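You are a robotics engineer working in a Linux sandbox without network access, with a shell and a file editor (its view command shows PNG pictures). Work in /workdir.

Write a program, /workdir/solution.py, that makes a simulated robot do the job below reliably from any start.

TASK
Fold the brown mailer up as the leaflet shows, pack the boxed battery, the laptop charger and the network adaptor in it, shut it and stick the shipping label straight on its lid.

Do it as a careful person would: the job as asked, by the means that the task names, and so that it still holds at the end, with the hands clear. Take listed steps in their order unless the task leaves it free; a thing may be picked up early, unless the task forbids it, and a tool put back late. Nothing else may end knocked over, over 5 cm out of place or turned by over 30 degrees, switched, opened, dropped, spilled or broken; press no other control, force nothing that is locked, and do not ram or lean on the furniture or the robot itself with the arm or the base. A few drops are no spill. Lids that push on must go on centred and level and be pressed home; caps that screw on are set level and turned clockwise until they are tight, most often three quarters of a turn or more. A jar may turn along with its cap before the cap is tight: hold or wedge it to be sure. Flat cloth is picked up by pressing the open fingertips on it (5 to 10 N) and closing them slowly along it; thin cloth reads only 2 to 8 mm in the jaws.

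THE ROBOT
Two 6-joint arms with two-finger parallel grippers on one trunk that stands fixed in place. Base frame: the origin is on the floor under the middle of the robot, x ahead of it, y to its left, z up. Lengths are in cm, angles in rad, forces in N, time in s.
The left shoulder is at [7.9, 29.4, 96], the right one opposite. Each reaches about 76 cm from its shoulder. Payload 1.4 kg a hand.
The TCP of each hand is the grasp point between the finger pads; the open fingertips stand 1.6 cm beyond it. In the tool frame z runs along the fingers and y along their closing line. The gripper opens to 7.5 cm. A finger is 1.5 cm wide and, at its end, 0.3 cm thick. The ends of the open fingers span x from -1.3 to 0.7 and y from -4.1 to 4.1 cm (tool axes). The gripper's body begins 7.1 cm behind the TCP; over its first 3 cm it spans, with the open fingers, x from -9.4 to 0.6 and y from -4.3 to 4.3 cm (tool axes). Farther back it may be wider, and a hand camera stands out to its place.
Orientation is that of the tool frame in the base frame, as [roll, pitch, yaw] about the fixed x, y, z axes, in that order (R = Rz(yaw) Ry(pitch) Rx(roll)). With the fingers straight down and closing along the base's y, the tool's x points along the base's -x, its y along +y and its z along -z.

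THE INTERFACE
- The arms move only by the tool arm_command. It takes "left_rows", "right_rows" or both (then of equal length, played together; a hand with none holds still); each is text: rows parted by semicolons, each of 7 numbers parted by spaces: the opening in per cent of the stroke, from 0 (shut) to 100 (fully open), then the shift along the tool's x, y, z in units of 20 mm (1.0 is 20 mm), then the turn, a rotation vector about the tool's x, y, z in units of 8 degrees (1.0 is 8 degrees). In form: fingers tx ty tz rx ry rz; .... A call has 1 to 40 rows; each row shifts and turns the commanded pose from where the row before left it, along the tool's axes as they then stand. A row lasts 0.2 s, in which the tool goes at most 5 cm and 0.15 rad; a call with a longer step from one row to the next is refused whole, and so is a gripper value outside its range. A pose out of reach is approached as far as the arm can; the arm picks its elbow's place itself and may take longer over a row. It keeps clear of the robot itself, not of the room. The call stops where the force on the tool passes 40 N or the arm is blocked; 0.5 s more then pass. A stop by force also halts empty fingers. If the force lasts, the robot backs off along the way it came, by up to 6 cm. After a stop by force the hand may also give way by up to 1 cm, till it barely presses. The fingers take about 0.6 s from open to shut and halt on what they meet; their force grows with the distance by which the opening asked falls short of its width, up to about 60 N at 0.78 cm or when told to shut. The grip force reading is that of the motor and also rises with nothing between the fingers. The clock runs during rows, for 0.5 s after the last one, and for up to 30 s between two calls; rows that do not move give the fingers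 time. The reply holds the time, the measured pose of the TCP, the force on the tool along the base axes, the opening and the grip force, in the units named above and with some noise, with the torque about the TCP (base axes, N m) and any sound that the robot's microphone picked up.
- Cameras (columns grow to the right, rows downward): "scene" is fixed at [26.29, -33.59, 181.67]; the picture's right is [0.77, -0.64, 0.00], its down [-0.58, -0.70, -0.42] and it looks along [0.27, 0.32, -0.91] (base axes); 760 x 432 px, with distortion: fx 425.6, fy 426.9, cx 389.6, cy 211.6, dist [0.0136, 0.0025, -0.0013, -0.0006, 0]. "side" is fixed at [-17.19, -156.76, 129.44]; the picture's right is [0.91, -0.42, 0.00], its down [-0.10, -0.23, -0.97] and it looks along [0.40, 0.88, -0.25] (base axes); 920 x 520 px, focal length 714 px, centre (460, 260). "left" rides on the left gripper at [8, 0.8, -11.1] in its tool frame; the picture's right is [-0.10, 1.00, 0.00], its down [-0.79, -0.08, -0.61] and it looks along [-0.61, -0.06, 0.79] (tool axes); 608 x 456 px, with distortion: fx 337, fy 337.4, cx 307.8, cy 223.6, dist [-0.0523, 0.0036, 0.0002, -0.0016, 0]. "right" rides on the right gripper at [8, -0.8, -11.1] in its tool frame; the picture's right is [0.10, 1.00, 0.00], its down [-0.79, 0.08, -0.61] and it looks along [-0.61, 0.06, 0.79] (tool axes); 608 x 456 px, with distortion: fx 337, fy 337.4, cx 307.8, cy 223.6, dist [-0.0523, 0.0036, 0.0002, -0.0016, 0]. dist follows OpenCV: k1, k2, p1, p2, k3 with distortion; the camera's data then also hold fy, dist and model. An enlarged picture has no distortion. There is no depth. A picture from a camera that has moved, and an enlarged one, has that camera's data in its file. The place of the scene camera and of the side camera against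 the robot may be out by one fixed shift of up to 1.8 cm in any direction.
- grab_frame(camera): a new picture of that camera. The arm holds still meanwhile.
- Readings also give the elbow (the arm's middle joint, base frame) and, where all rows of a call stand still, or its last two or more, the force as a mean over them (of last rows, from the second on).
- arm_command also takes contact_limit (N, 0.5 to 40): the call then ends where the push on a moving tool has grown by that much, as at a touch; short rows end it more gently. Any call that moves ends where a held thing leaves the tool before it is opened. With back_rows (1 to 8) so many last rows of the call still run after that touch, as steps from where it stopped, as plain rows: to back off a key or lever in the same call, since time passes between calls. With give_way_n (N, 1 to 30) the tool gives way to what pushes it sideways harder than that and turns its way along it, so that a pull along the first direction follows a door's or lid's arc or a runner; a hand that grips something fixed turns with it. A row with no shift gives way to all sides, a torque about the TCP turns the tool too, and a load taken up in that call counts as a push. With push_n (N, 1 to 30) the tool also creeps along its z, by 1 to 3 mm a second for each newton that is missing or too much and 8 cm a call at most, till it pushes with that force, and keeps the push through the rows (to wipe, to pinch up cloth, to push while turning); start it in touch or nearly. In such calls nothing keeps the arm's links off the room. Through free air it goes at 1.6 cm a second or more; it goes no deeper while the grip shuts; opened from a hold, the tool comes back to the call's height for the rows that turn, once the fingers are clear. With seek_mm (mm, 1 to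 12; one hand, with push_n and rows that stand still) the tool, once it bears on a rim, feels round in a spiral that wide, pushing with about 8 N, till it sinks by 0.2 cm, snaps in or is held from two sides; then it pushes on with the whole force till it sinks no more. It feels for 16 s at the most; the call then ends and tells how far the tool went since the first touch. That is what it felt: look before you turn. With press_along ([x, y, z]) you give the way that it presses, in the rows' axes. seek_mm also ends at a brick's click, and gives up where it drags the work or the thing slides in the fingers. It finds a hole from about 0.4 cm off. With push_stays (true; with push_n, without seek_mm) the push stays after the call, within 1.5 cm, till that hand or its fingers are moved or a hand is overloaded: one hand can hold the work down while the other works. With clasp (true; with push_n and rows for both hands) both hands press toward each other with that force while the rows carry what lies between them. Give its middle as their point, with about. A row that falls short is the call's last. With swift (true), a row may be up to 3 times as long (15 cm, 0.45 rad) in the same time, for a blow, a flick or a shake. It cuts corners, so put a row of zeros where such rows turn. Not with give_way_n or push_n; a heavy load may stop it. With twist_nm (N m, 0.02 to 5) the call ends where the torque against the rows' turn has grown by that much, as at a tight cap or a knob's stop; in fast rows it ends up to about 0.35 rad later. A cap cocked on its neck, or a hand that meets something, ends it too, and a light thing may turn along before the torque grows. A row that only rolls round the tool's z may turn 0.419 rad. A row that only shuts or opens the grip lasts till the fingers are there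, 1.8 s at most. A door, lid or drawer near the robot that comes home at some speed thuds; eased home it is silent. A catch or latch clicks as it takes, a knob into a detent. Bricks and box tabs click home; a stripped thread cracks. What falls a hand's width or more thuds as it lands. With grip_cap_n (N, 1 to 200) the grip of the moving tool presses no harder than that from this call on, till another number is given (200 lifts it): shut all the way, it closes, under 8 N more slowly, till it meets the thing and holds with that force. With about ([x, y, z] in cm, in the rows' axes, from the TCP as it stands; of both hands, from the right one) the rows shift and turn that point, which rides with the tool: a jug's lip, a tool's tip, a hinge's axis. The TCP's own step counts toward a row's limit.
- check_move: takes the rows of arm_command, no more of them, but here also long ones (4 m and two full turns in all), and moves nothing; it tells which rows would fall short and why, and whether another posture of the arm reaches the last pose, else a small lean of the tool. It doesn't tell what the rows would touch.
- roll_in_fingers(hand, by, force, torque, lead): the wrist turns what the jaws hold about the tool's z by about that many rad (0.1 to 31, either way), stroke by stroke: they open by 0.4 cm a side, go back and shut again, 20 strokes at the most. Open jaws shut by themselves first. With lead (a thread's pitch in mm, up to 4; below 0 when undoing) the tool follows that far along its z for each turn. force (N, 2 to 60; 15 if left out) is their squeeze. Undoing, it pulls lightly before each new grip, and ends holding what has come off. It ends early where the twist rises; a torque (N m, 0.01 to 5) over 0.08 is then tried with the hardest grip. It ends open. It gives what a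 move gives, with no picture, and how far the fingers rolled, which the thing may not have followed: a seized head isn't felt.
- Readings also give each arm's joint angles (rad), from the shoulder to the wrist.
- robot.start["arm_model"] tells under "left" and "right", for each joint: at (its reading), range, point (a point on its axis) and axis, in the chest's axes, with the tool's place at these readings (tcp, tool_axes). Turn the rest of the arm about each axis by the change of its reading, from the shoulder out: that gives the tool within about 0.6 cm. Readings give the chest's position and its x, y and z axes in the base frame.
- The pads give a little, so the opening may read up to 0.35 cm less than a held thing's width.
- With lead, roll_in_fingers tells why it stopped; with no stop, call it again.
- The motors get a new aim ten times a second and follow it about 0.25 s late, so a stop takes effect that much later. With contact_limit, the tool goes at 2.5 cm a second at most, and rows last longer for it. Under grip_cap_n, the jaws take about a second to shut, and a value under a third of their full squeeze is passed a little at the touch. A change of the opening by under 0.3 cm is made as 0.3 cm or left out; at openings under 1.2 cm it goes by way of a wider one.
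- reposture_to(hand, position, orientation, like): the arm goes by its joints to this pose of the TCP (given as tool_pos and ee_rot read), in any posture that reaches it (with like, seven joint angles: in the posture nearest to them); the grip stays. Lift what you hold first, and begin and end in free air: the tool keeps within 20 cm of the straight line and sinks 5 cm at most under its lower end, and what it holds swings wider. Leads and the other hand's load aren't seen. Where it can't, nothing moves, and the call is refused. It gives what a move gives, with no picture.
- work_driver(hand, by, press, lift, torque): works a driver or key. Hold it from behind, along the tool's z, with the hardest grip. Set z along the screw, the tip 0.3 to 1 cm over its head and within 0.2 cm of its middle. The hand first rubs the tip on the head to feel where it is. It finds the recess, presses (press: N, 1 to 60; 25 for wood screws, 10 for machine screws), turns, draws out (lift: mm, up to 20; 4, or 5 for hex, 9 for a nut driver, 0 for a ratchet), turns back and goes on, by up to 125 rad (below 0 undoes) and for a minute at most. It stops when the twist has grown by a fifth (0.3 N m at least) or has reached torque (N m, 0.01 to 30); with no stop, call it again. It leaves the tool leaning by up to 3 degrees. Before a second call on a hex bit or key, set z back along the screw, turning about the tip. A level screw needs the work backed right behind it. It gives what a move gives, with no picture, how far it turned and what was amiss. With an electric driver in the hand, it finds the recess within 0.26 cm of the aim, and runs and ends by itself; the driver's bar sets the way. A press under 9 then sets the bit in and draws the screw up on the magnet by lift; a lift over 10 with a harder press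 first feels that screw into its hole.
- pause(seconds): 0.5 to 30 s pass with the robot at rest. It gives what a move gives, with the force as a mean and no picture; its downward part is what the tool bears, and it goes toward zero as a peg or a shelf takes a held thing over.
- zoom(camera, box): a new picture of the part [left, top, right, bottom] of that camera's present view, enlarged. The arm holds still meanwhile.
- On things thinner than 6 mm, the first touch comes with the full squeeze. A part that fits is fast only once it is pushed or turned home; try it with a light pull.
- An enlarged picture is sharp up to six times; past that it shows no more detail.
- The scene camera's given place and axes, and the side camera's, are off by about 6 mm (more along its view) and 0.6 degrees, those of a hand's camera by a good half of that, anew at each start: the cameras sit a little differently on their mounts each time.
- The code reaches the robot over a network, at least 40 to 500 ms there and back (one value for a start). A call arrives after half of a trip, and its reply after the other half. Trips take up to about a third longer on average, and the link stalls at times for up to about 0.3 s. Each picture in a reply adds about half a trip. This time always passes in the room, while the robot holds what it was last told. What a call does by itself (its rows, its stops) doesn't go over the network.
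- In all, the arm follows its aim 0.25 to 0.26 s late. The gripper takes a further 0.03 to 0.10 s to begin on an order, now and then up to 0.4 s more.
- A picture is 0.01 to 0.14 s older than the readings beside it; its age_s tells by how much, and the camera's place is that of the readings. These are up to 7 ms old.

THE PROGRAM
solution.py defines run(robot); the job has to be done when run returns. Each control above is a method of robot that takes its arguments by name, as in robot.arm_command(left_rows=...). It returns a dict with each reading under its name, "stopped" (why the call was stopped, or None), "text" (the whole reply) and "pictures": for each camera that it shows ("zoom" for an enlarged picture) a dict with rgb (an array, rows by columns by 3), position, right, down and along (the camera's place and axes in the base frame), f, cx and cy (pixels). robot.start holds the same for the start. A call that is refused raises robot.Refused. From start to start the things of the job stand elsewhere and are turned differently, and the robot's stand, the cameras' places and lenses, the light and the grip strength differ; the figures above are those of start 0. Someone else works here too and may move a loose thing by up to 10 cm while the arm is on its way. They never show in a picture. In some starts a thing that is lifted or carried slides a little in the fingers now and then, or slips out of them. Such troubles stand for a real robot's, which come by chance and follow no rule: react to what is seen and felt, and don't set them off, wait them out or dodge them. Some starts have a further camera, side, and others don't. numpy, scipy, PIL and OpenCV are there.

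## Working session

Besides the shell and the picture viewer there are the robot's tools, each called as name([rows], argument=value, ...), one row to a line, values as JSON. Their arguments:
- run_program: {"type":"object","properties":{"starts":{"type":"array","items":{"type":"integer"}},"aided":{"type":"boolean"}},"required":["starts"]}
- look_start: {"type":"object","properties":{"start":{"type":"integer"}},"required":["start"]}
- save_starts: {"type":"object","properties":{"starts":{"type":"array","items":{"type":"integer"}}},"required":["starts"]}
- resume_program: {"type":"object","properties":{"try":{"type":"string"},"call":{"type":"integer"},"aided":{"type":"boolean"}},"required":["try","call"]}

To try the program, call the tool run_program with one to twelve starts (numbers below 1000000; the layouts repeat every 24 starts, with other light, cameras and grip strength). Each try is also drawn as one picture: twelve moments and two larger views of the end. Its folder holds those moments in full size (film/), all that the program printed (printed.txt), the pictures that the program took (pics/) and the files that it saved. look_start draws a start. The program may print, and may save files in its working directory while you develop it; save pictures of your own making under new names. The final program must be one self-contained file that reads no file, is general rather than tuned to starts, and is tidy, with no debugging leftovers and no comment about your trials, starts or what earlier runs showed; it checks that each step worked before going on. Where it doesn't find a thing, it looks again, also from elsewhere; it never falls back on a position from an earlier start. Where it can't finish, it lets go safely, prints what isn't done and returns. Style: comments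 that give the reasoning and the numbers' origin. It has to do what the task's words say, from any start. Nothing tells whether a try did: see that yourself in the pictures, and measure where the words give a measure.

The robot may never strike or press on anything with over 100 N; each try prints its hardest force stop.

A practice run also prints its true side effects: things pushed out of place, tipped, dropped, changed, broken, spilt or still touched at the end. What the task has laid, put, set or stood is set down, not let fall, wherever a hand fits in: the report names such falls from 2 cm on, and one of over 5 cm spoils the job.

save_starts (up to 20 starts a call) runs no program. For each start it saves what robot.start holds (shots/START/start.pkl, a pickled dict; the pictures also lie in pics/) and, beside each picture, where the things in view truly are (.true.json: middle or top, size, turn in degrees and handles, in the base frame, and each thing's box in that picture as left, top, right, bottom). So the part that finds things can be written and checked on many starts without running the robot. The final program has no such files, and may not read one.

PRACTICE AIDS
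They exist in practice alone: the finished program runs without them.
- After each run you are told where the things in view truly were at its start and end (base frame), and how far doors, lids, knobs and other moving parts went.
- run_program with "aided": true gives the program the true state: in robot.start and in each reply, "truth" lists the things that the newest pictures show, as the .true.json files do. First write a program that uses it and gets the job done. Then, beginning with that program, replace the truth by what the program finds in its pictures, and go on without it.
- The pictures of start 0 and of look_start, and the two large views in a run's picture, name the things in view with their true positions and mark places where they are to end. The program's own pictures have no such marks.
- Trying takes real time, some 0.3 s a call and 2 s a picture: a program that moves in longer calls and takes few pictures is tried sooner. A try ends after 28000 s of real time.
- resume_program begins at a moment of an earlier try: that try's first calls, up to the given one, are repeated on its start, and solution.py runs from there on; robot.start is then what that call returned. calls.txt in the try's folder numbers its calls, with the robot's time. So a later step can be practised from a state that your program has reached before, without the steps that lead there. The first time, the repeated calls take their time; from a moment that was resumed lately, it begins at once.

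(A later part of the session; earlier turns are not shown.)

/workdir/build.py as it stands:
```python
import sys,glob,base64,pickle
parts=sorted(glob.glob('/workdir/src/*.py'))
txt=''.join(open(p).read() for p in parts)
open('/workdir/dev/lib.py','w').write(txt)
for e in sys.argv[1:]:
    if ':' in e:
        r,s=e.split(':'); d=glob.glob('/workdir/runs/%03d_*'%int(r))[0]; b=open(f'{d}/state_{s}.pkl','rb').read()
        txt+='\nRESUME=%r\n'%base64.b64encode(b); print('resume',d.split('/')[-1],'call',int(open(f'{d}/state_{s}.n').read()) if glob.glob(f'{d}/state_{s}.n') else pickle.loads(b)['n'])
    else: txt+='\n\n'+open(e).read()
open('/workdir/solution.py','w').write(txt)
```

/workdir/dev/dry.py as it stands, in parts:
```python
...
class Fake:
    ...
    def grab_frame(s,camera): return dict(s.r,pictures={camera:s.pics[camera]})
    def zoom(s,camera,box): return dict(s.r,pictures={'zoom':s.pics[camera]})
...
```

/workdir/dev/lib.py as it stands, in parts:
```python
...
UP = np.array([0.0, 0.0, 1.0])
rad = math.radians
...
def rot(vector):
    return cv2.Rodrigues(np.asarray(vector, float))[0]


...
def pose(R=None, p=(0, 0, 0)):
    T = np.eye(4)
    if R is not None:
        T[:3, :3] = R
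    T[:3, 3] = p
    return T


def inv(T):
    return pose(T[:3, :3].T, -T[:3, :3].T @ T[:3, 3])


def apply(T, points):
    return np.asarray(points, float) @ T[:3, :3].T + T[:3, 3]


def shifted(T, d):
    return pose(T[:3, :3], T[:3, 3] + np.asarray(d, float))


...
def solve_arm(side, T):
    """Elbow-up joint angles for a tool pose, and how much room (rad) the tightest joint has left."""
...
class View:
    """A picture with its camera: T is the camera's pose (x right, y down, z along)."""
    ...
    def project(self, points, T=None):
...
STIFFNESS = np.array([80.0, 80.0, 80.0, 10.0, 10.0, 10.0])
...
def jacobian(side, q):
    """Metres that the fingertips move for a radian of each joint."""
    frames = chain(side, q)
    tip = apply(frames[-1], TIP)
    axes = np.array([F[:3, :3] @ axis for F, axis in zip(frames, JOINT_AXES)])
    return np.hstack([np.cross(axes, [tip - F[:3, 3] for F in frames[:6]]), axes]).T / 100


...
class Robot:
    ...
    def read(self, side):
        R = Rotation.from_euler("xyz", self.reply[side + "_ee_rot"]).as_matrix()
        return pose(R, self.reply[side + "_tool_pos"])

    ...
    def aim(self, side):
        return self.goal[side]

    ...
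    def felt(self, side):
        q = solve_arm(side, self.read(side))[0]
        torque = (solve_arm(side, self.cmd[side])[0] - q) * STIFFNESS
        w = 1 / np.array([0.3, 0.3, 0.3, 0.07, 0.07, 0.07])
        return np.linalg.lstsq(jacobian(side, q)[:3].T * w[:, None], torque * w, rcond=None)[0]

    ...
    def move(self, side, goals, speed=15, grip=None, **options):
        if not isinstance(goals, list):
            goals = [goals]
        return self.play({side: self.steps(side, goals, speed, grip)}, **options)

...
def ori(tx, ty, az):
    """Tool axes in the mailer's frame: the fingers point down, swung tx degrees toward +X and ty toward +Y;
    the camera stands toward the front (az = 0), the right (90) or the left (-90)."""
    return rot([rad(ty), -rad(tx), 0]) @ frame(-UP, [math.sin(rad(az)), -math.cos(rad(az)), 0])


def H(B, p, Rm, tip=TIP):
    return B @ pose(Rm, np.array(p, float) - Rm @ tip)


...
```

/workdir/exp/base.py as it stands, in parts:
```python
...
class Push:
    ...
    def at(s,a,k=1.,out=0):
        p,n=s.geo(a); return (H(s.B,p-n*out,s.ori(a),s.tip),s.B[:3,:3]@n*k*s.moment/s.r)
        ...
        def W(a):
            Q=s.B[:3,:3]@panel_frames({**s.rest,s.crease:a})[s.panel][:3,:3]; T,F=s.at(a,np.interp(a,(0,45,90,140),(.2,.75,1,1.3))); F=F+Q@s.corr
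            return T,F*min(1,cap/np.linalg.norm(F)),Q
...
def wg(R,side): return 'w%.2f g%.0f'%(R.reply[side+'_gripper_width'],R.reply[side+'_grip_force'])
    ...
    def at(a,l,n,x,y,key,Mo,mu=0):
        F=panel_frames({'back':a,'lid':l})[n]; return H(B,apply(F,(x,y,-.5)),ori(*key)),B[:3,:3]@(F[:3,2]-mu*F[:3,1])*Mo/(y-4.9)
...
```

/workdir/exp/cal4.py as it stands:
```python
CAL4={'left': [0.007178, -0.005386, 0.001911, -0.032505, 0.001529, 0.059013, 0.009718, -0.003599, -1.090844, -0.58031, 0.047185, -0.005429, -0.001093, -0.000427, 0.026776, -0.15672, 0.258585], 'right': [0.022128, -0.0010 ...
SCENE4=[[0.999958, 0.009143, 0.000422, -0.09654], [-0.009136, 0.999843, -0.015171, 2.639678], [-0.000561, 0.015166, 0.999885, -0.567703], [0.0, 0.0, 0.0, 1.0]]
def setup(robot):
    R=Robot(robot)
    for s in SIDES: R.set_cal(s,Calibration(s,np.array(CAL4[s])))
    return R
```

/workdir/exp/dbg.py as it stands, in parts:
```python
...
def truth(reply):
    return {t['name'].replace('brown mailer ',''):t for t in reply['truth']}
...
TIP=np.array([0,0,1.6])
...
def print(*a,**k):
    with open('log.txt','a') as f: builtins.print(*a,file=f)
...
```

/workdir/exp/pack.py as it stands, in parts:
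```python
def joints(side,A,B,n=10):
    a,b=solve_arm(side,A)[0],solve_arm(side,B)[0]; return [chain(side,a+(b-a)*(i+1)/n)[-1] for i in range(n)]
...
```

```bash
cd /workdir; for r in 067 068 069 070 071 072 073; do echo == $r; cat runs/${r}_start4/log.txt | cut -c1-170 | tail -16; done
```

```text
== 067
== look
   shipping label [58.4, -30.0, 81.5] -102.0 0 in box [29.5 19.3  7.5]
{'name': 'shipping label', 'centre': [58.4, -30.0, 81.5], 'size': [7.6, 7.6, 0.0], 'yaw': -102.0, 'tilt': 0, 'foot_top_z': [81.5, 81.6]}
scene {'lid': (91.5, [41.7, 1.1, 81.2]), 'tuck flap': (88.1, [37.0, 1.5, 77.7]), 'right lid wing': (89.2, [41.2, -8.1, 78.6]), 'left lid wing': (89.2, [42.7, 10.3, 78.6])
hold r t=680 [ 3.  -3.9  7. ] err [ 0.5 -0.2 -0.6] F [-0.2 -0.2 -8.1]  | 41.7 1.1 74.1 -95.0 0 | llw=89 l=92 rlw=89 tf=88
hold r t=686 [ 3.  -3.9  6.8] err [ 0.5 -0.2 -0.7] F [  0.2  -0.3 -19.8]  | 41.7 1.1 74.1 -95.0 0 | llw=89 l=92 rlw=89 tf=88
 r t=690 [ 3.  -3.9  6.9] err [ 0.5 -0.2 -0.6] F [  0.2  -0.3 -19.8]  | 41.7 1.1 74.1 -95.0 0 | llw=89 l=92 rlw=89 tf=88
 r t=699 [ 2.9 -3.9 10.7] err [ 0.4 -0.2 -0.8] F [ 0.1 -0.1  2.9]  | 41.7 1.1 74.1 -95.0 0 | llw=89 l=92 rlw=89 tf=88
scene {'lid': (91.5, [41.7, 1.1, 81.2]), 'tuck flap': (88.2, [37.0, 1.5, 77.7]), 'right lid wing': (89.2, [41.2, -8.1, 78.6]), 'left lid wing': (89.2, [42.7, 10.3, 78.6])
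== 068
== take
   shipping label [58.4, -30.0, 81.5] -102.0 0 in box [29.5 19.3  7.5]
at r t=676 [ 0.3 -2.5 -0.2] err [ 0.3 -0.4 -0.2] F [-0.1  1.9 -1.1]  |  None None | llw~89 l=92 rlw=89
   at [58.4, -30.0, 81.5] -102.0 0 [7.6, 7.6, 0.0] [81.5, 81.6] [0. 0. 0.]
shutw0.03 g52 r t=678 [ 0.3 -2.2  0.9] err [ 0.3 -0.1  0.9] F [-0.1  6.2 -4.7]  | 41.7 1.1 74.1 -95.0 0 | llw~89 l=92 rlw=89
   shut [58.4, -30.1, 82.2] -102.0 0 [7.6, 7.6, 0.0] [81.5, 83.0] [0.1 0.  0.7]
(0, -0.3, 1.5)w0.03 g52 r t=679 [ 0.3 -2.3  1. ] err [ 0.3  0.1 -0.5] F [-1.2 -4.7  2.4]  | 41.7 1.1 74.1 -95.0 0 | llw~89 l=92 rlw=89
   up [58.4, -30.1, 82.3] -101.0 0 [7.6, 7.6, 0.0] [81.5, 83.0] [0.1 0.  0.8]
(0, -0.5, 4)w0.03 g52 r t=681 [ 0.2 -3.2  1.3] err [ 0.2 -0.6 -2.7] F [ -0.9 -10.4   9.9]  | 41.7 1.1 74.1 -95.0 0 | llw~89 l=92 rlw=89
   up [57.4, -29.9, 82.3] -100.0 0 [7.6, 7.6, 0.0] [81.5, 83.2] [ 0.1 -1.   0.8]
(0, -2, 8)w0.03 g51 r t=683 [ 0.5 -6.8  1.5] err [ 0.5 -2.7 -6.5] F [ -0.5 -10.7  18.1]  | 41.7 1.1 74.1 -95.0 0 | llw~89 l=92 rlw=89
   up [53.5, -29.4, 82.5] -99.0 0 [7.6, 7.6, 0.0] [81.5, 83.5] [ 0.4 -4.9  1. ]
== 069
== peel
35 r t=683 [ 0.3 -2.   1.4] err [0.3 0.1 0.8] F [-0.3  5.9  6.7]  |  None None | 
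   up [58.4, -30.1, 82.3] -102.0 0 [7.6, 7.6, 0.0] [81.5, 83.1] [0.1 0.  0.8]
50 r t=688 [ 0.3 -1.7  1.5] err [0.3 0.1 0.8] F [-0.9  4.3  6.8]  | 41.7 1.1 74.1 -95.0 0 | 
   up [58.4, -30.1, 82.5] -101.0 0 [7.6, 7.6, 0.0] [81.5, 83.5] [0.1 0.  1. ]
65 r t=694 [ 0.2 -1.4  1.8] err [0.2 0.2 0.8] F [-0.6  3.   7.3]  | 41.7 1.1 74.1 -95.0 0 | 
   up [58.4, -30.1, 82.7] -101.0 0 [7.6, 7.6, 0.0] [81.5, 83.9] [0.1 0.  1.2]
80 r t=700 [ 0.2 -1.1  2.1] err [0.2 0.2 1.1] F [-0.5  2.9  6.7]  | 41.7 1.1 74.1 -95.0 0 | 
   up [58.4, -30.1, 82.8] -101.0 0 [7.6, 7.6, 0.0] [81.5, 84.1] [0.1 0.  1.3]
2 r t=702 [ 0.2 -1.2  2.2] err [ 0.2 -1.  -0.8] F [-0.3  1.   1.3]  | 41.7 1.1 74.1 -95.0 0 | 
   up [58.4, -30.1, 82.8] -101.0 0 [7.6, 7.6, 0.0] [81.5, 84.1] [0.1 0.  1.3]
4 r t=704 [ 0.2 -1.   2.4] err [ 0.2 -2.  -2.5] F [-0.5  1.   5.5]  | 41.7 1.1 74.1 -95.0 0 | 
   up [58.4, -30.1, 82.8] -101.0 0 [7.6, 7.6, 0.0] [81.5, 84.1] [0.1 0.  1.3]
!! tight right -0.49 [ 0.08  1.21  0.24  1.52  0.05 -1.28]
7 r t=706 [ 0.1 -0.5  3.2] err [ 0.1 -3.3 -4.8] F [-0.6  1.6  9.9]  | 41.7 1.1 74.1 -95.0 0 | 
   up [58.7, -30.1, 83.1] -101.0 2 [7.6, 7.6, 0.0] [81.8, 84.5] [0.  0.3 1.6]
== 070
at r t=7 [-0.1 -2.3  0.6] err [-0.1 -0.1  0.3] F [ 0.2  2.8 -1.3]  | 45.3 2.2 74.1 -81.0 0 | 
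shutw0.03 g48 r t=9 [-0.1 -2.3  0.6] err [-0.1 -0.   0.3] F [ 0.3  2.1 -1. ]  | 45.3 2.2 74.1 -81.0 0 | 
   shut [58.4, -30.1, 81.9] -102.0 0 [7.6, 7.6, 0.0] [81.5, 82.4] [0.1 0.  0.4]
== peel
(0, -4, 0) r t=12 [-0.2 -2.4  0.6] err [-0.2 -0.2  0.3] F [ 0.5 -0.5 -1.5]  | 45.3 2.2 74.1 -81.0 0 | 
   pull [58.4, -30.1, 81.9] -102.0 0 [7.6, 7.6, 0.0] [81.5, 82.4] [0.1 0.  0.4]
(0, -8, -2) r t=15 [-0.3 -2.5  0.5] err [-0.3 -0.2  0.2] F [ 0.7 -3.8 -3.7]  | 45.3 2.2 74.1 -81.0 0 | 
   pull [58.4, -30.1, 81.9] -102.0 0 [7.6, 7.6, 0.0] [81.5, 82.4] [0.1 0.  0.4]
(0, -13, -6) r t=18 [-0.2 -2.8 -0. ] err [-0.2 -0.5 -0.3] F [ 0.8 -7.7 -7.6]  | 45.3 2.2 74.1 -81.0 0 | 
   pull [58.4, -30.1, 81.9] -102.0 0 [7.6, 7.6, 0.0] [81.5, 82.3] [0.1 0.  0.4]
(0, -18, -10) r t=21 [-0.2 -2.9 -0.2] err [-0.2 -0.6 -0.5] F [  1.  -12.7 -11.3]  | 45.3 2.2 74.1 -81.0 0 | 
   pull [58.4, -30.1, 81.9] -102.0 0 [7.6, 7.6, 0.0] [81.5, 82.3] [0.1 0.  0.4]
(0, -24, -14) r t=24 [-0.2 -3.  -0.5] err [-0.2 -0.8 -0.8] F [  1.1 -18.7 -14.8]  | 45.3 2.2 74.1 -81.0 0 | 
   pull [58.4, -30.1, 81.9] -102.0 0 [7.6, 7.6, 0.0] [81.5, 82.3] [0.1 0.  0.4]
up r t=27 [-0.3 -2.7  0.9] err [-0.2  0.3 -1.5] F [ -0.3 -11.9   7. ]  | 45.3 2.2 74.1 -81.0 0 | 
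   up [58.1, -30.0, 82.0] -100.0 0 [7.6, 7.6, 0.0] [81.5, 82.6] [ 0.1 -0.3  0.5]
== 071
 l t=693 [-5.2  3.8  0.1] err [0. 0. 0.] F [0. 0. 0.] stopped in row 10 (left hand): the arm was blocked (hand on something outside); the comman | 41.7 1.1 74.1 -95.0 0 |
   held [47.6, -26.2, 82.4] -113.0 0 [7.6, 7.6, 0.0] [81.5, 83.3] [0.  0.  0.9]
== peel
!! hands -0.7
!! hands 1.4
10 r t=698 [ 0.2 -1.6  1.7] err [0.2 0.  0.8] F [-0.4  1.5  6.1]  | 41.7 1.1 74.1 -95.0 0 | 
   pull [47.6, -26.2, 82.7] -113.0 0 [7.6, 7.6, 0.0] [81.5, 84.0] [0.  0.  1.2]
!! hands 1.4
15 r t=701 [ 0.1 -1.5  2. ] err [0.1 0.1 1. ] F [-0.5  2.2  9.8]  | 41.7 1.1 74.1 -95.0 0 | 
   pull [47.6, -26.2, 82.7] -113.0 0 [7.6, 7.6, 0.0] [81.5, 84.0] [0.  0.  1.2]
!! hands 1.4
20 r t=704 [ 0.  -1.4  2.3] err [0.  0.2 1.4] F [-0.4  2.7 13. ]  | 41.7 1.1 74.1 -95.0 0 | 
   pull [47.6, -26.2, 82.8] -113.0 0 [7.6, 7.6, 0.0] [81.5, 84.0] [0.  0.  1.3]
!! hands 1.4
25 r t=707 [ 0.  -0.8  3.3] err [0.  0.8 2.4] F [-0.6  2.8 14.6]  | 41.7 1.1 74.1 -95.0 0 | 
   pull [48.2, -26.5, 83.5] -113.0 5 [7.6, 7.6, 0.0] [82.0, 85.0] [0.  0.7 2. ]
== 072
== take
   shipping label [58.4, -30.0, 81.5] -102.0 0 in box [33.9  7.9  7.5]
at r t=7 [-0.  -2.3  0.6] err [-0.  -0.1  0.2] F [ 0.3  2.7 -1.4]  | 45.3 2.2 74.1 -81.0 0 | 
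lift r t=8 [ 0.1 -1.7  1.4] err [ 0.1 -0.2 -0.5] F [-0.1 -0.1  0.3]  | 45.3 2.2 74.1 -81.0 0 | 
   lift [58.4, -30.0, 81.7] -102.0 0 [7.6, 7.6, 0.0] [81.5, 82.0] [0.  0.  0.2]
shutw0.03 g52 r t=11 [ 0.1 -2.1  0.9] err [ 0.1 -0.5 -0.6] F [0.2 2.3 2.4]  | 45.3 2.2 74.1 -81.0 0 | 
   shut [58.4, -30.1, 82.1] -102.0 0 [7.6, 7.6, 0.0] [81.5, 82.7] [0.1 0.  0.6]
2 r t=12 [ 0.1 -2.1  0.8] err [ 0.1 -0.8 -1.4] F [0.3 1.6 0.3]  | 45.3 2.2 74.1 -81.0 0 | 
   up [58.4, -30.1, 82.1] -102.0 0 [7.6, 7.6, 0.0] [81.5, 82.7] [0.1 0.  0.6]
3 r t=13 [ 0.1 -2.1  1. ] err [ 0.1 -1.2 -2.2] F [0.3 1.8 1. ]  | 45.3 2.2 74.1 -81.0 0 | 
   up [58.4, -30.1, 82.1] -102.0 0 [7.6, 7.6, 0.0] [81.5, 82.8] [0.1 0.  0.6]
4 r t=16 [ 0.6 -2.1  0.8] err [-3.4 -0.5 -1. ] F [ 4.7  3.9 -0.6]  | 45.3 2.2 74.1 -81.0 0 | 
   side [58.2, -32.6, 82.2] -104.0 6 [7.6, 7.6, 0.0] [81.4, 83.0] [2.6 0.3 0.7]
-4 r t=20 [-3.8 -1.6  2. ] err [ 0.2 -0.1  0.2] F [ 0.1  1.2 -0.9]  | 45.3 2.2 74.1 -81.0 0 | 
   side [59.7, -26.9, 83.2] -107.0 10 [7.6, 7.6, 0.0] [82.4, 84.0] [-3.3  0.6  1.7]
== 073
== take
   shipping label [58.4, -30.0, 81.5] -102.0 0 in box [33.9  7.9  7.5]
at r t=7 [-0.  -2.4  0.5] err [-0.  -0.3  0. ] F [ 0.3  3.5 -1.7]  | 45.3 2.2 74.1 -81.0 0 | 
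shutw0.03 g48 r t=9 [-0.1 -2.4  1. ] err [-0.1 -0.3  0.5] F [ 0.3  7.  -4.3]  | 45.3 2.2 74.1 -81.0 0 | 
pressed r t=10 [-0.  -2.5  1. ] err [-0.  -0.3  0.5] F [ 0.3  7.2 -4.4]  | 45.3 2.2 74.1 -81.0 0 | 
5 r t=11 [-0.1 -2.4  1.2] err [-0.1 -0.2  0.7] F [-0.2  8.2 -1.2]  | 45.3 2.2 74.1 -81.0 0 | 
     [58.4, -30.1, 82.2] -102.0 0 [81.5, 82.8]
10 r t=13 [-0.2 -2.3  1.2] err [-0.1 -0.1  0.7] F [-0.5  7.8 -0.9]  | 45.3 2.2 74.1 -81.0 0 | 
     [59.0, -30.2, 82.6] -100.0 13 [81.5, 83.7]
15 r t=14 [-0.6 -0.5  4. ] err [-0.5  1.6  3.5] F [-0.2  0.9 -0.1]  | 45.3 2.2 74.1 -81.0 0 | 
     [60.4, -29.8, 84.1] -94.0 24 [82.3, 85.8]
```

```bash
cd /workdir; cat > exp/l6.py <<'E'
def strip(L,a,r=1.0,x=0): return H(L,(x,-1.27-r*np.cos(rad(a)),r*np.sin(rad(a))),ori(0,90-a,90))
def run(robot):
    SHOW[:]=['xx']; R=Robot(robot); t=truth(robot.grab_frame(camera='scene'))['shipping label']; L=pose(rot(UP*rad(t['yaw'])),[*t['centre'][:2],81.5]); print(t['centre'],t['yaw'])
    v=View(robot.start['pictures']['scene']); c=v.project(L[:3,3])
    def free(tag):
        T1=inv(L)@R.at('right'); t=truth(robot.zoom(camera='scene',box=[c[0]-30,c[1]-20,c[0]+30,c[1]+20])).get('shipping label')
        print(tag,apply(T1,TIP).round(1),'F',(R.felt('right')@L[:3,:3]).round(1),wg(R,'right'),t and (apply(inv(L),t['centre']).round(1),t['yaw'],t['tilt'],t['foot_top_z'])); return t and t['foot_top_z'][0]>82
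    T=strip(L,30,.8); A=shifted(T,T[:3,2]*-5)
    R.move('right',[shifted(R.aim('right'),UP*5)]+joints('right',shifted(R.aim('right'),UP*5),shifted(A,UP*6))+[A],grip=50); R.move('right',[T],speed=4)
    R.move('right',[T]*5,grip=0,grip_cap_n=200); free('shut')
    for f in (6,11,16):
        R.move('right',[(T,UP*f)]*3)
        if free(f): break
E
python3 build.py exp/dbg.py exp/cal4.py exp/base.py exp/e.py exp/pack.py exp/l6.py
```

```text
(no output)
```

run_program(starts=[2,5,6,9], aided=true)

```text
start 2: the program ran to its end; ended at 15 s after 11 calls; force stops 0; side effects: sp label is still touched; picture: runs/084_start2/film.png
truly, at the start (base frame, cm): brown mailer middle [40.6, 6.5, 74.1], turned -86.0 degrees; boxed battery middle [58.7, 35.0, 74.8], turned -123.0 degrees; brown mailer inside top [41.0, 6.5, 74.3], turned -86.0 degrees; laptop charger middle [39.9, 42.4, 75.1], turned -35.0 degrees; network adaptor middle [54.7, -20.4, 74.8], turned 161.0 degrees; shipping label middle [64.8, -32.1, 81.5], turned -76.0 degrees; brown mailer left inner wall middle [39.2, 28.3, 74.1], turned to 0.0 degrees (shut 90.0, open 0.0); brown mailer right inner wall middle [42.0, -15.3, 74.1], turned to 0.0 degrees (shut 90.0, open 0.0); brown mailer left wall top middle [39.4, 24.4, 74.1], turned to 0.0 degrees (shut 90.0, open 0.0); brown mailer left front ear middle [31.4, 18.1, 74.1], turned to -0.0 degrees (shut 90.0, open 0.0); brown mailer right wall top middle [41.8, -11.5, 74.1], turned to 0.0 degrees (shut 90.0, open 0.0); brown mailer left outer wall middle [39.7, 20.5, 74.1], turned to -0.0 degrees (shut 90.0, open 0.0); brown mailer right front ear middle [33.0, -6.2, 74.1], turned to -0.0 degrees (shut 90.0, open 0.0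); brown mailer right outer wall middle [41.5, -7.5, 74.1], turned to -0.0 degrees (shut 90.0, open 0.0)
truly, at the end (base frame, cm): brown mailer middle [40.6, 6.5, 74.1], turned -86.0 degrees; boxed battery middle [58.7, 35.0, 74.8], turned -123.0 degrees; brown mailer inside top [41.0, 6.5, 74.3], turned -86.0 degrees; laptop charger middle [39.9, 42.4, 75.1], turned -35.0 degrees; network adaptor middle [54.7, -20.4, 74.8], turned 161.0 degrees; shipping label middle [66.1, -31.8, 83.6], turned -75.0 degrees; label feeder middle [69.7, -30.9, 78.7], turned -75.0 degrees; brown mailer right inner wall middle [42.0, -15.3, 74.1], turned to 0.0 degrees (shut 90.0, open 0.0); brown mailer right lid wing middle [58.2, -4.3, 74.1], turned to 0.0 degrees (shut 90.0, open 0.0); brown mailer right wall top middle [41.8, -11.5, 74.1], turned to 0.0 degrees (shut 90.0, open 0.0); brown mailer right back ear middle [49.8, -5.1, 74.1], turned to 0.0 degrees (shut 90.0, open 0.0); brown mailer right outer wall middle [41.5, -7.5, 74.1], turned to -0.0 degrees (shut 90.0, open 0.0); brown mailer left inner wall middle [39.2, 28.3, 74.1], turned to 0.0 degrees (shut 90.0, open 0.0); brown mailer left wall top middle [39.4, 24.4, 74.1], turned to 0.0 degrees (shut 90.0, open 0.0); brown mailer left front ear middle [31.4, 18.1, 74.1], turned to -0.0 degrees (shut 90.0, open 0.0); brown mailer left outer wall middle [39.7, 20.5, 74.1], turned to -0.0 degrees (shut 90.0, open 0.0)
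truly, parts that move: brown mailer left inner wall turns from 90 (shut) to 0 (open) degrees: 0 at the start, 0 to 0 on the way, 0 at the end; brown mailer right inner wall turns from 90 (shut) to 0 (open) degrees: 0 at the start, 0 to 0 on the way, 0 at the end; brown mailer left wall top turns from 90 (shut) to 0 (open) degrees: 0 at the start, 0 to 0 on the way, 0 at the end; brown mailer left front ear turns from 90 (shut) to 0 (open) degrees: -0 at the start, -0 to -0 on the way, -0 at the end; brown mailer right wall top turns from 90 (shut) to 0 (open) degrees: 0 at the start, 0 to 0 on the way, 0 at the end; brown mailer left outer wall turns from 90 (shut) to 0 (open) degrees: -0 at the start, -0 to -0 on the way, -0 at the end; brown mailer right front ear turns from 90 (shut) to 0 (open) degrees: -0 at the start, -0 to -0 on the way, -0 at the end; brown mailer right outer wall turns from 90 (shut) to 0 (open) degrees: -0 at the start, -0 to -0 on the way, -0 at the end

start 5: the program ran to its end; ended at 16 s after 11 calls; force stops 0; side effects: sp label is still touched; picture: runs/084_start5/film.png
truly, at the start (base frame, cm): brown mailer middle [43.8, 1.0, 74.1], turned -82.0 degrees; boxed battery middle [65.4, 29.9, 74.8], turned 63.0 degrees; brown mailer inside top [44.2, 1.0, 74.3], turned -82.0 degrees; laptop charger middle [49.8, 38.4, 75.1], turned 159.0 degrees; network adaptor middle [44.2, -38.0, 74.8], turned 30.0 degrees; shipping label middle [54.9, -39.8, 81.5], turned -96.0 degrees; brown mailer right front ear middle [37.2, -12.2, 74.1], turned to -0.0 degrees (shut 90.0, open 0.0); brown mailer front wall middle [35.4, -0.2, 74.1], turned to -0.0 degrees (shut 90.0, open 0.0); brown mailer right outer wall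 middle [45.8, -12.9, 74.1], turned to -0.0 degrees (shut 90.0, open 0.0); brown mailer right wall top middle [46.3, -16.8, 74.1], turned to 0.0 degrees (shut 90.0, open 0.0); brown mailer right inner wall middle [46.9, -20.7, 74.1], turned to 0.0 degrees (shut 90.0, open 0.0); brown mailer right back ear middle [53.8, -9.9, 74.1], turned to 0.0 degrees (shut 90.0, open 0.0); brown mailer left inner wall middle [40.7, 22.6, 74.1], turned to 0.0 degrees (shut 90.0, open 0.0); brown mailer left front ear middle [33.8, 11.8, 74.1], turned to -0.0 degrees (shut 90.0, open 0.0); brown mailer back wall middle [52.3, 2.2, 74.1], turned to -0.0 degrees (shut 90.0, open 0.0); brown mailer left wall top middle [41.3, 18.8, 74.1], turned to 0.0 degrees (shut 90.0, open 0.0)
truly, at the end (base frame, cm): brown mailer middle [43.8, 1.0, 74.1], turned -82.0 degrees; boxed battery middle [65.4, 29.9, 74.8], turned 63.0 degrees; brown mailer inside top [44.2, 1.0, 74.3], turned -82.0 degrees; laptop charger middle [49.8, 38.4, 75.1], turned 159.0 degrees; network adaptor middle [44.2, -38.0, 74.8], turned 30.0 degrees; shipping label middle [56.4, -40.0, 83.8], turned -96.0 degrees; label feeder middle [60.0, -40.4, 78.8], turned -96.0 degrees; brown mailer right inner wall middle [46.9, -20.7, 74.1], turned to 0.0 degrees (shut 90.0, open 0.0); brown mailer right wall top middle [46.3, -16.8, 74.1], turned to 0.0 degrees (shut 90.0, open 0.0); brown mailer right outer wall middle [45.8, -12.9, 74.1], turned to -0.0 degrees (shut 90.0, open 0.0); brown mailer right back ear middle [53.8, -9.9, 74.1], turned to 0.0 degrees (shut 90.0, open 0.0); brown mailer right front ear middle [37.2, -12.2, 74.1], turned to -0.0 degrees (shut 90.0, open 0.0); brown mailer right lid wing middle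 [62.1, -8.4, 74.1], turned to 0.0 degrees (shut 90.0, open 0.0); brown mailer left inner wall middle [40.7, 22.6, 74.1], turned to 0.0 degrees (shut 90.0, open 0.0); brown mailer left wall top middle [41.3, 18.8, 74.1], turned to 0.0 degrees (shut 90.0, open 0.0); brown mailer left outer wall middle [41.8, 14.8, 74.1], turned to -0.0 degrees (shut 90.0, open 0.0)
truly, parts that move: brown mailer right front ear turns from 90 (shut) to 0 (open) degrees: -0 at the start, -0 to -0 on the way, -0 at the end; brown mailer front wall turns from 90 (shut) to 0 (open) degrees: -0 at the start, -0 to -0 on the way, -0 at the end; brown mailer right outer wall turns from 90 (shut) to 0 (open) degrees: -0 at the start, -0 to -0 on the way, -0 at the end; brown mailer right wall top turns from 90 (shut) to 0 (open) degrees: 0 at the start, 0 to 0 on the way, 0 at the end; brown mailer right inner wall turns from 90 (shut) to 0 (open) degrees: 0 at the start, 0 to 0 on the way, 0 at the end; brown mailer right back ear turns from 90 (shut) to 0 (open) degrees: 0 at the start, 0 to 0 on the way, 0 at the end; brown mailer left inner wall turns from 90 (shut) to 0 (open) degrees: 0 at the start, 0 to 0 on the way, 0 at the end; brown mailer left front ear turns from 90 (shut) to 0 (open) degrees: -0 at the start, -0 to -0 on the way, -0 at the end

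start 6: the program ran to its end; ended at 16 s after 11 calls; force stops 0; side effects: none; picture: runs/084_start6/film.png
truly, at the start (base frame, cm): brown mailer middle [43.8, 8.6, 74.1], turned -87.0 degrees; boxed battery middle [59.6, 38.1, 74.8], turned -166.0 degrees; brown mailer inside top [44.2, 8.6, 74.3], turned -87.0 degrees; laptop charger middle [43.3, 39.9, 75.1], turned 39.0 degrees; network adaptor middle [48.9, -24.1, 74.8], turned 16.0 degrees; shipping label middle [63.5, -37.6, 81.5], turned -79.0 degrees; brown mailer left inner wall middle [42.8, 30.4, 74.1], turned to 0.0 degrees (shut 90.0, open 0.0); brown mailer left wall top middle [43.0, 26.6, 74.1], turned to 0.0 degrees (shut 90.0, open 0.0); brown mailer left front ear middle [34.9, 20.4, 74.1], turned to -0.0 degrees (shut 90.0, open 0.0); brown mailer right inner wall middle [44.8, -13.3, 74.1], turned to 0.0 degrees (shut 90.0, open 0.0); brown mailer left outer wall middle [43.2, 22.6, 74.1], turned to -0.0 degrees (shut 90.0, open 0.0); brown mailer right wall top middle [44.6, -9.4, 74.1], turned to 0.0 degrees (shut 90.0, open 0.0); label feeder middle [67.9, -36.7, 77.7], turned -79.0 degrees
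truly, at the end (base frame, cm): brown mailer middle [43.8, 8.6, 74.1], turned -87.0 degrees; boxed battery middle [59.6, 38.1, 74.8], turned -166.0 degrees; brown mailer inside top [44.2, 8.6, 74.3], turned -87.0 degrees; laptop charger middle [43.3, 39.9, 75.1], turned 39.0 degrees; network adaptor middle [48.9, -24.1, 74.8], turned 16.0 degrees; shipping label middle [63.5, -37.6, 81.5], turned -79.0 degrees; label feeder middle [67.9, -36.7, 77.7], turned -79.0 degrees; brown mailer left inner wall middle [42.8, 30.4, 74.1], turned to 0.0 degrees (shut 90.0, open 0.0); brown mailer left wall top middle [43.0, 26.6, 74.1], turned to 0.0 degrees (shut 90.0, open 0.0); brown mailer left front ear middle [34.9, 20.4, 74.1], turned to -0.0 degrees (shut 90.0, open 0.0); brown mailer right inner wall middle [44.8, -13.3, 74.1], turned to 0.0 degrees (shut 90.0, open 0.0); brown mailer left outer wall middle [43.2, 22.6, 74.1], turned to -0.0 degrees (shut 90.0, open 0.0); brown mailer right wall top middle [44.6, -9.4, 74.1], turned to 0.0 degrees (shut 90.0, open 0.0); brown mailer right lid wing middle [61.1, -2.5, 74.1], turned to 0.0 degrees (shut 90.0, open 0.0)
truly, parts that move: brown mailer left inner wall turns from 90 (shut) to 0 (open) degrees: 0 at the start, 0 to 0 on the way, 0 at the end; brown mailer left wall top turns from 90 (shut) to 0 (open) degrees: 0 at the start, 0 to 0 on the way, 0 at the end; brown mailer left front ear turns from 90 (shut) to 0 (open) degrees: -0 at the start, -0 to -0 on the way, -0 at the end; brown mailer right inner wall turns from 90 (shut) to 0 (open) degrees: 0 at the start, 0 to 0 on the way, 0 at the end; brown mailer left outer wall turns from 90 (shut) to 0 (open) degrees: -0 at the start, -0 to -0 on the way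, -0 at the end; brown mailer right wall top turns from 90 (shut) to 0 (open) degrees: 0 at the start, 0 to 0 on the way, 0 at the end; brown mailer right outer wall turns from 90 (shut) to 0 (open) degrees: -0 at the start, -0 to -0 on the way, -0 at the end; brown mailer right back ear turns from 90 (shut) to 0 (open) degrees: 0 at the start, 0 to 0 on the way, 0 at the end

start 9: the program ran to its end; ended at 15 s after 11 calls; force stops 0; side effects: sp label is still touched; picture: runs/084_start9/film.png
truly, at the start (base frame, cm): brown mailer middle [45.6, 6.7, 74.1], turned -110.0 degrees; boxed battery middle [54.6, 42.4, 74.8], turned 57.0 degrees; brown mailer inside top [46.0, 6.6, 74.3], turned -110.0 degrees; laptop charger middle [35.0, 46.7, 75.1], turned -83.0 degrees; network adaptor middle [49.6, -25.3, 74.8], turned 17.0 degrees; shipping label middle [53.8, -37.0, 81.5], turned -91.0 degrees; brown mailer front wall middle [37.6, 9.6, 74.1], turned to -0.0 degrees (shut 90.0, open 0.0); brown mailer left front ear middle [41.9, 21.0, 74.1], turned to -0.0 degrees (shut 90.0, open 0.0); brown mailer right front ear middle [33.6, -1.8, 74.1], turned to -0.0 degrees (shut 90.0, open 0.0); brown mailer left outer wall middle [50.4, 19.9, 74.1], turned to -0.0 degrees (shut 90.0, open 0.0); brown mailer left wall top middle [51.8, 23.6, 74.1], turned to 0.0 degrees (shut 90.0, open 0.0); brown mailer right outer wall middle [40.8, -6.5, 74.1], turned to -0.0 degrees (shut 90.0, open 0.0); label feeder middle [58.3, -37.1, 77.7], turned -91.0 degrees; brown mailer left inner wall middle [53.1, 27.3, 74.1], turned to 0.0 degrees (shut 90.0, open 0.0); brown mailer back wall middle [53.7, 3.8, 74.1], turned to -0.0 degrees (shut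 90.0, open 0.0); brown mailer right inner wall middle [38.2, -13.9, 74.1], turned to 0.0 degrees (shut 90.0, open 0.0)
truly, at the end (base frame, cm): brown mailer middle [45.6, 6.7, 74.1], turned -110.0 degrees; boxed battery middle [54.6, 42.4, 74.8], turned 57.0 degrees; brown mailer inside top [46.0, 6.6, 74.3], turned -110.0 degrees; laptop charger middle [35.0, 46.7, 75.1], turned -83.0 degrees; network adaptor middle [49.6, -25.3, 74.8], turned 17.0 degrees; shipping label middle [55.7, -37.1, 83.9], turned -91.0 degrees; label feeder middle [59.3, -37.2, 79.0], turned -91.0 degrees; brown mailer front wall middle [37.6, 9.6, 74.1], turned to -0.0 degrees (shut 90.0, open 0.0); brown mailer left front ear middle [41.9, 21.0, 74.1], turned to -0.0 degrees (shut 90.0, open 0.0); brown mailer right lid wing middle [57.4, -10.2, 74.1], turned to 0.0 degrees (shut 90.0, open 0.0); brown mailer right inner wall middle [38.2, -13.9, 74.1], turned to 0.0 degrees (shut 90.0, open 0.0); brown mailer right front ear middle [33.6, -1.8, 74.1], turned to -0.0 degrees (shut 90.0, open 0.0); brown mailer right back ear middle [49.4, -7.6, 74.1], turned to 0.0 degrees (shut 90.0, open 0.0); brown mailer right wall top middle [39.5, -10.2, 74.1], turned to 0.0 degrees (shut 90.0, open 0.0); brown mailer left outer wall middle [50.4, 19.9, 74.1], turned to -0.0 degrees (shut 90.0, open 0.0); brown mailer right outer wall middle [40.8, -6.5, 74.1], turned to -0.0 degrees (shut 90.0, open 0.0)
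truly, parts that move: brown mailer front wall turns from 90 (shut) to 0 (open) degrees: -0 at the start, -0 to -0 on the way, -0 at the end; brown mailer left front ear turns from 90 (shut) to 0 (open) degrees: -0 at the start, -0 to -0 on the way, -0 at the end; brown mailer right front ear turns from 90 (shut) to 0 (open) degrees: -0 at the start, -0 to -0 on the way, -0 at the end; brown mailer left outer wall turns from 90 (shut) to 0 (open) degrees: -0 at the start, -0 to -0 on the way, -0 at the end; brown mailer left wall top turns from 90 (shut) to 0 (open) degrees: 0 at the start, 0 to 0 on the way, 0 at the end; brown mailer right outer wall turns from 90 (shut) to 0 (open) degrees: -0 at the start, -0 to -0 on the way, -0 at the end; brown mailer left inner wall turns from 90 (shut) to 0 (open) degrees: 0 at the start, 0 to 0 on the way, 0 at the end; brown mailer back wall turns from 90 (shut) to 0 (open) degrees: -0 at the start, -0 to -0 on the way, -0 at the end
```

```bash
cd /workdir; for r in $(ls runs | tail -4); do echo == $r; grep -v trunk runs/$r/log.txt | cut -c1-200; done
```

```text
== 084_start2
[64.8, -32.1, 81.5] -76.0
shut [-0.1 -2.1  0.7] F [ 1.5  5.  -3.1] w0.01 g56 (array([0. , 0.1, 0.7]), -76.0, 0, [81.5, 82.9])
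6 [-0.1 -1.9  1. ] F [1.6 5.2 2.6] w0.01 g56 (array([0. , 0.1, 0.7]), -76.0, 0, [81.5, 82.9])
11 [-0.1 -1.8  1.2] F [1.6 5.5 7.2] w0.01 g56 (array([0. , 0.1, 0.7]), -75.0, 0, [81.5, 82.9])
16 [ 0.2 -0.6  3.3] F [ 0.3 -0.6 13. ] w0.03 g56 (array([0. , 1.3, 2.1]), -75.0, 10, [82.5, 84.6])
== 084_start5
[54.9, -39.8, 81.5] -96.0
!! tight right 0.02 [ 0.49  0.2   1.42  1.51 -0.    0.49]
shut [ 0.  -2.1  0.3] F [ 0.4  1.9 -0.9] w0.00 g51 (array([-0. , -0. ,  0.7]), -96.0, 0, [81.5, 82.8])
6 [ 0.1 -2.   0.5] F [0.4 2.2 4.7] w0.00 g50 (array([-0. , -0. ,  0.7]), -96.0, 0, [81.5, 82.8])
11 [-0.  -1.9  0.8] F [0.5 2.4 9.1] w0.00 g51 (array([-0. ,  0.1,  0.8]), -96.0, 1, [81.6, 83.0])
16 [ 0.  -0.4  2.9] F [-0.6 -3.8 14.3] w0.00 g51 (array([0. , 1.5, 2.3]), -96.0, 11, [82.7, 84.8])
== 084_start6
[63.5, -37.6, 81.5] -79.0
shut [ 0.1 -2.6 -0.1] F [ 1.2  4.8 -2. ] w0.00 g41 (array([0., 0., 0.]), -79.0, 0, [81.5, 81.6])
6 [0.9 0.5 6.5] F [-0.3 -0.7  0.7] w0.00 g41 (array([0., 0., 0.]), -79.0, 0, [81.5, 81.6])
11 [ 1.3  1.9 12.3] F [-0.3 -0.7  0.5] w0.00 g40 (array([0., 0., 0.]), -79.0, 0, [81.5, 81.6])
16 [ 1.4  2.4 18.2] F [0.5 1.8 0.4] w0.00 g40 (array([0., 0., 0.]), -79.0, 0, [81.5, 81.6])
== 084_start9
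[53.8, -37.0, 81.5] -91.0
shut [ 0.1 -2.1  1.3] F [ 2.1  8.7 -5.7] w0.02 g55 (array([0.1, 0. , 0.7]), -91.0, 0, [81.5, 82.9])
6 [ 0.1 -2.   1.5] F [ 2.1  9.  -0.2] w0.02 g55 (array([0.1, 0. , 0.7]), -91.0, 0, [81.5, 82.9])
11 [ 0.3 -1.9  1.8] F [2.2 9.5 4.4] w0.02 g55 (array([0.1, 0. , 0.7]), -91.0, 0, [81.5, 82.9])
16 [ 0.3 -0.1  4.3] F [ 0.3 -0.5 11.3] w0.02 g54 (array([0.1, 1.9, 2.4]), -91.0, 13, [82.8, 85.1])
```

```bash
cd /workdir; ls runs/079_start4/pics runs/079_start4/film | tr '\n' ' '; cat runs/079_start4/calls.txt | cut -c1-80 | tail -12; python3 - <<'E'
from PIL import Image
import glob
f=sorted(glob.glob('/workdir/runs/079_start4/pics/*zoom.png'))[-4:]
ims=[Image.open(x) for x in f]; w=760; ims=[i.resize((w,int(w*i.size[1]/i.size[0]))) for i in ims]; h=ims[0].size[1]
S=Image.new('RGB',(2*w,2*h))
for k,i in enumerate(ims): S.paste(i,(k%2*w,k//2*h))
S.save('/workdir/pics/sheet.png'); print(f)
E
```

```text
runs/079_start4/film: 00_0s.png 01_0s.png 02_7s.png 03_7s.png 04_12s.png 05_17s.png 06_24s.png 07_30s.png 08_35s.png 09_35s.png 10_42s.png 11_46s.png  runs/079_start4/pics: 000_left.json 000_left.png 000_right.json 000_right.png 000_scene.json 000_scene.png 000_side.json 000_side.png 001_scene.json 001_scene.png 005_zoom.json 005_zoom.png 007_zoom.json 007_zoom.png 009_zoom.json 009_zoom.png 012_zoom.json 012_zoom.png 014_zoom.json 014_zoom.png 019_zoom.json 019_zoom.png 023_zoom.json 023_zoom.png 025_zoom.json 025_zoom.png 027_zoom.json 027_zoom.png 030_zoom.json 030_zoom.png 032_zoom.json 032_zoom.png 037_zoom.json 037_zoom.png 041_zoom.json 041_zoom.png 043_zoom.json 043_zoom.png 045_zoom.json 045_zoom.png 27 32.0 s zoom
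28 33.5 s arm_command
29 35.0 s arm_command
30 37.0 s arm_command
31 37.1 s zoom
32 39.9 s arm_command
33 41.9 s arm_command
34 42.0 s zoom
35 44.0 s arm_command
36 44.1 s zoom
37 45.6 s arm_command
38 45.8 s zoom
['/workdir/runs/079_start4/pics/037_zoom.png', '/workdir/runs/079_start4/pics/041_zoom.png', '/workdir/runs/079_start4/pics/043_zoom.png', '/workdir/runs/079_start4/pics/045_zoom.png']
```

View /workdir/pics/sheet.png

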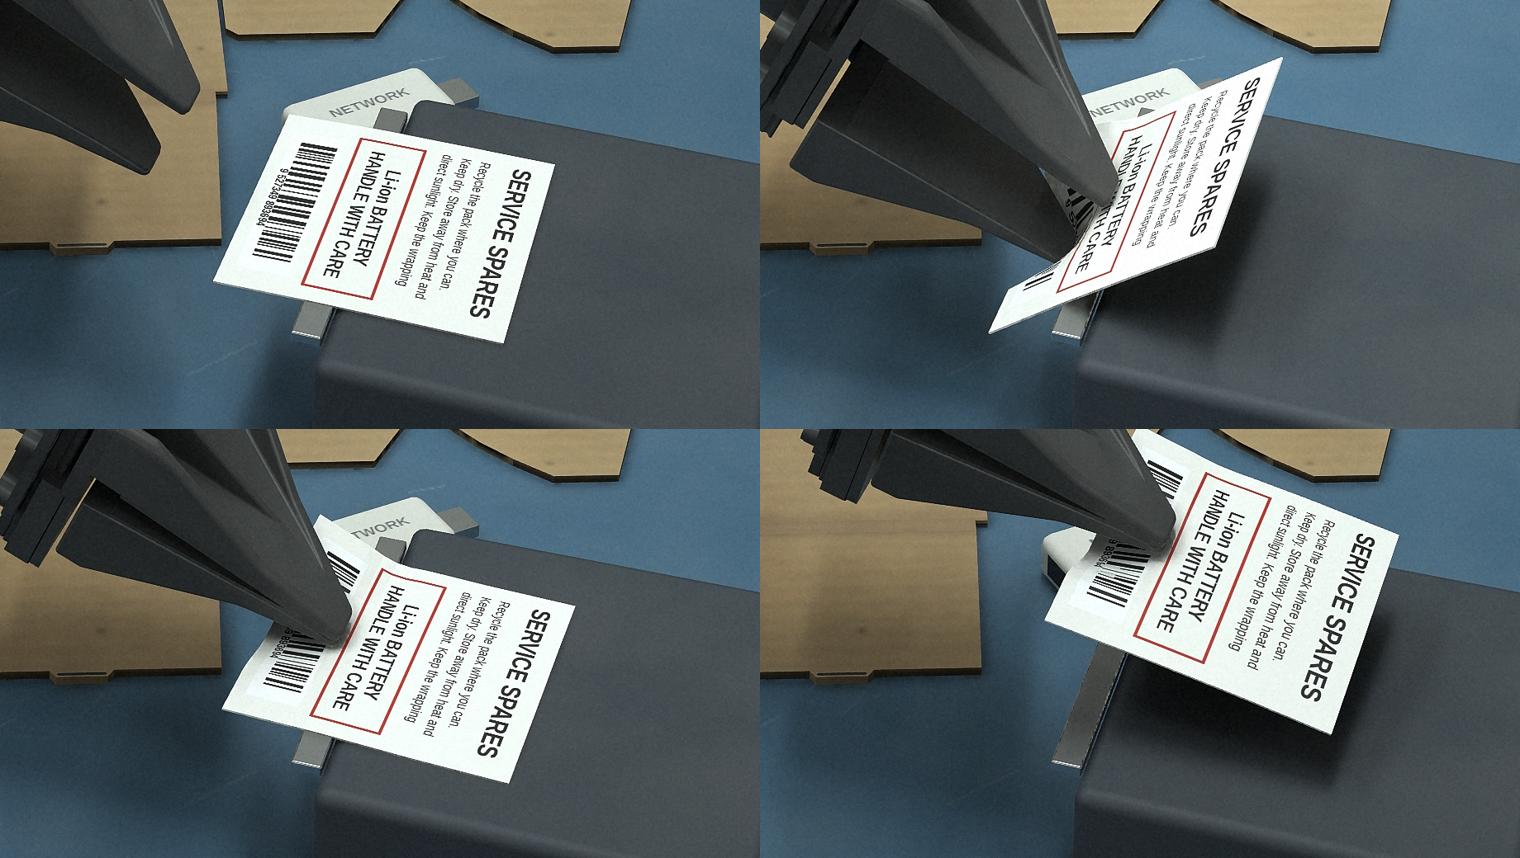

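```bash
cd /workdir; cat > exp/l6.py <<'E'
def strip(L,a,r=1.0,x=0): return H(L,(x,-1.27-r*np.cos(rad(a)),r*np.sin(rad(a))),ori(0,90-a,90))
def moment(R,side):
    q=solve_arm(side,R.read(side))[0]; t=(solve_arm(side,R.cmd[side])[0]-q)*STIFFNESS; return np.linalg.solve(jacobian(side,q).T,t)
def run(robot):
    SHOW[:]=['xx']; R=setup(robot); t=truth(robot.grab_frame(camera='scene'))['shipping label']; L=pose(rot(UP*rad(t['yaw'])),[*t['centre'][:2],81.5]); print(t['centre'],t['yaw'])
    v=View(robot.start['pictures']['scene']); c=v.project(L[:3,3]); robot.zoom(camera='scene',box=[c[0]-30,c[1]-20,c[0]+30,c[1]+20])
    def free(tag):
        T1=inv(L)@R.at('right'); tt=truth(R.reply); t=tt.get('shipping label'); f=tt.get('label feeder'); W=moment(R,'right')
        print(tag,'t%.0f'%R.reply['clock'],apply(T1,TIP).round(1),'F',(W[:3]@L[:3,:3]).round(0),'M',(W[3:]@L[:3,:3]).round(0),wg(R,'right'),t and (apply(inv(L),t['centre']).round(1),t['yaw'],t['tilt']),f and (f['yaw'],f['tilt']))
        return t and f and abs(t['tilt']-f['tilt'])>4
    T=strip(L,20,1.); A=shifted(T,T[:3,2]*-5); V=lambda *f: L[:3,:3]@np.array(f,float)
    R.move('right',[shifted(R.aim('right'),UP*5)]+joints('right',shifted(R.aim('right'),UP*5),shifted(A,UP*6))+[A],grip=40); R.move('right',[T],speed=4); free('at')
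    T=shifted(strip(L,20,0),UP*.3); R.move('right',[shifted(strip(L,20,1),UP*.3)]*2,grip=8); free('narrow')
    R.move('right',[T,(T,V(0,4,0))],speed=3); free('in')
    R.move('right',[(T,V(0,4,0))]*5,grip=0,grip_cap_n=200)
    if free('shut'): return
    C=L@pose(p=(0,-1.27,0))
    for ax,angles in ((2,(6,12,18,0,-6,-12,-18,0)),(1,(8,16,0,-8,-16,0)),(0,(-15,-30,0))):
        for a in angles:
            R.move('right',[(C@pose(rot(np.eye(3)[ax]*rad(a)))@inv(C)@T,V(0,3,3))]*2,speed=5)
            if free((ax,a)): return
E
python3 build.py exp/dbg.py exp/cal4.py exp/base.py exp/e.py exp/pack.py exp/l6.py
```

```text
(no output)
```

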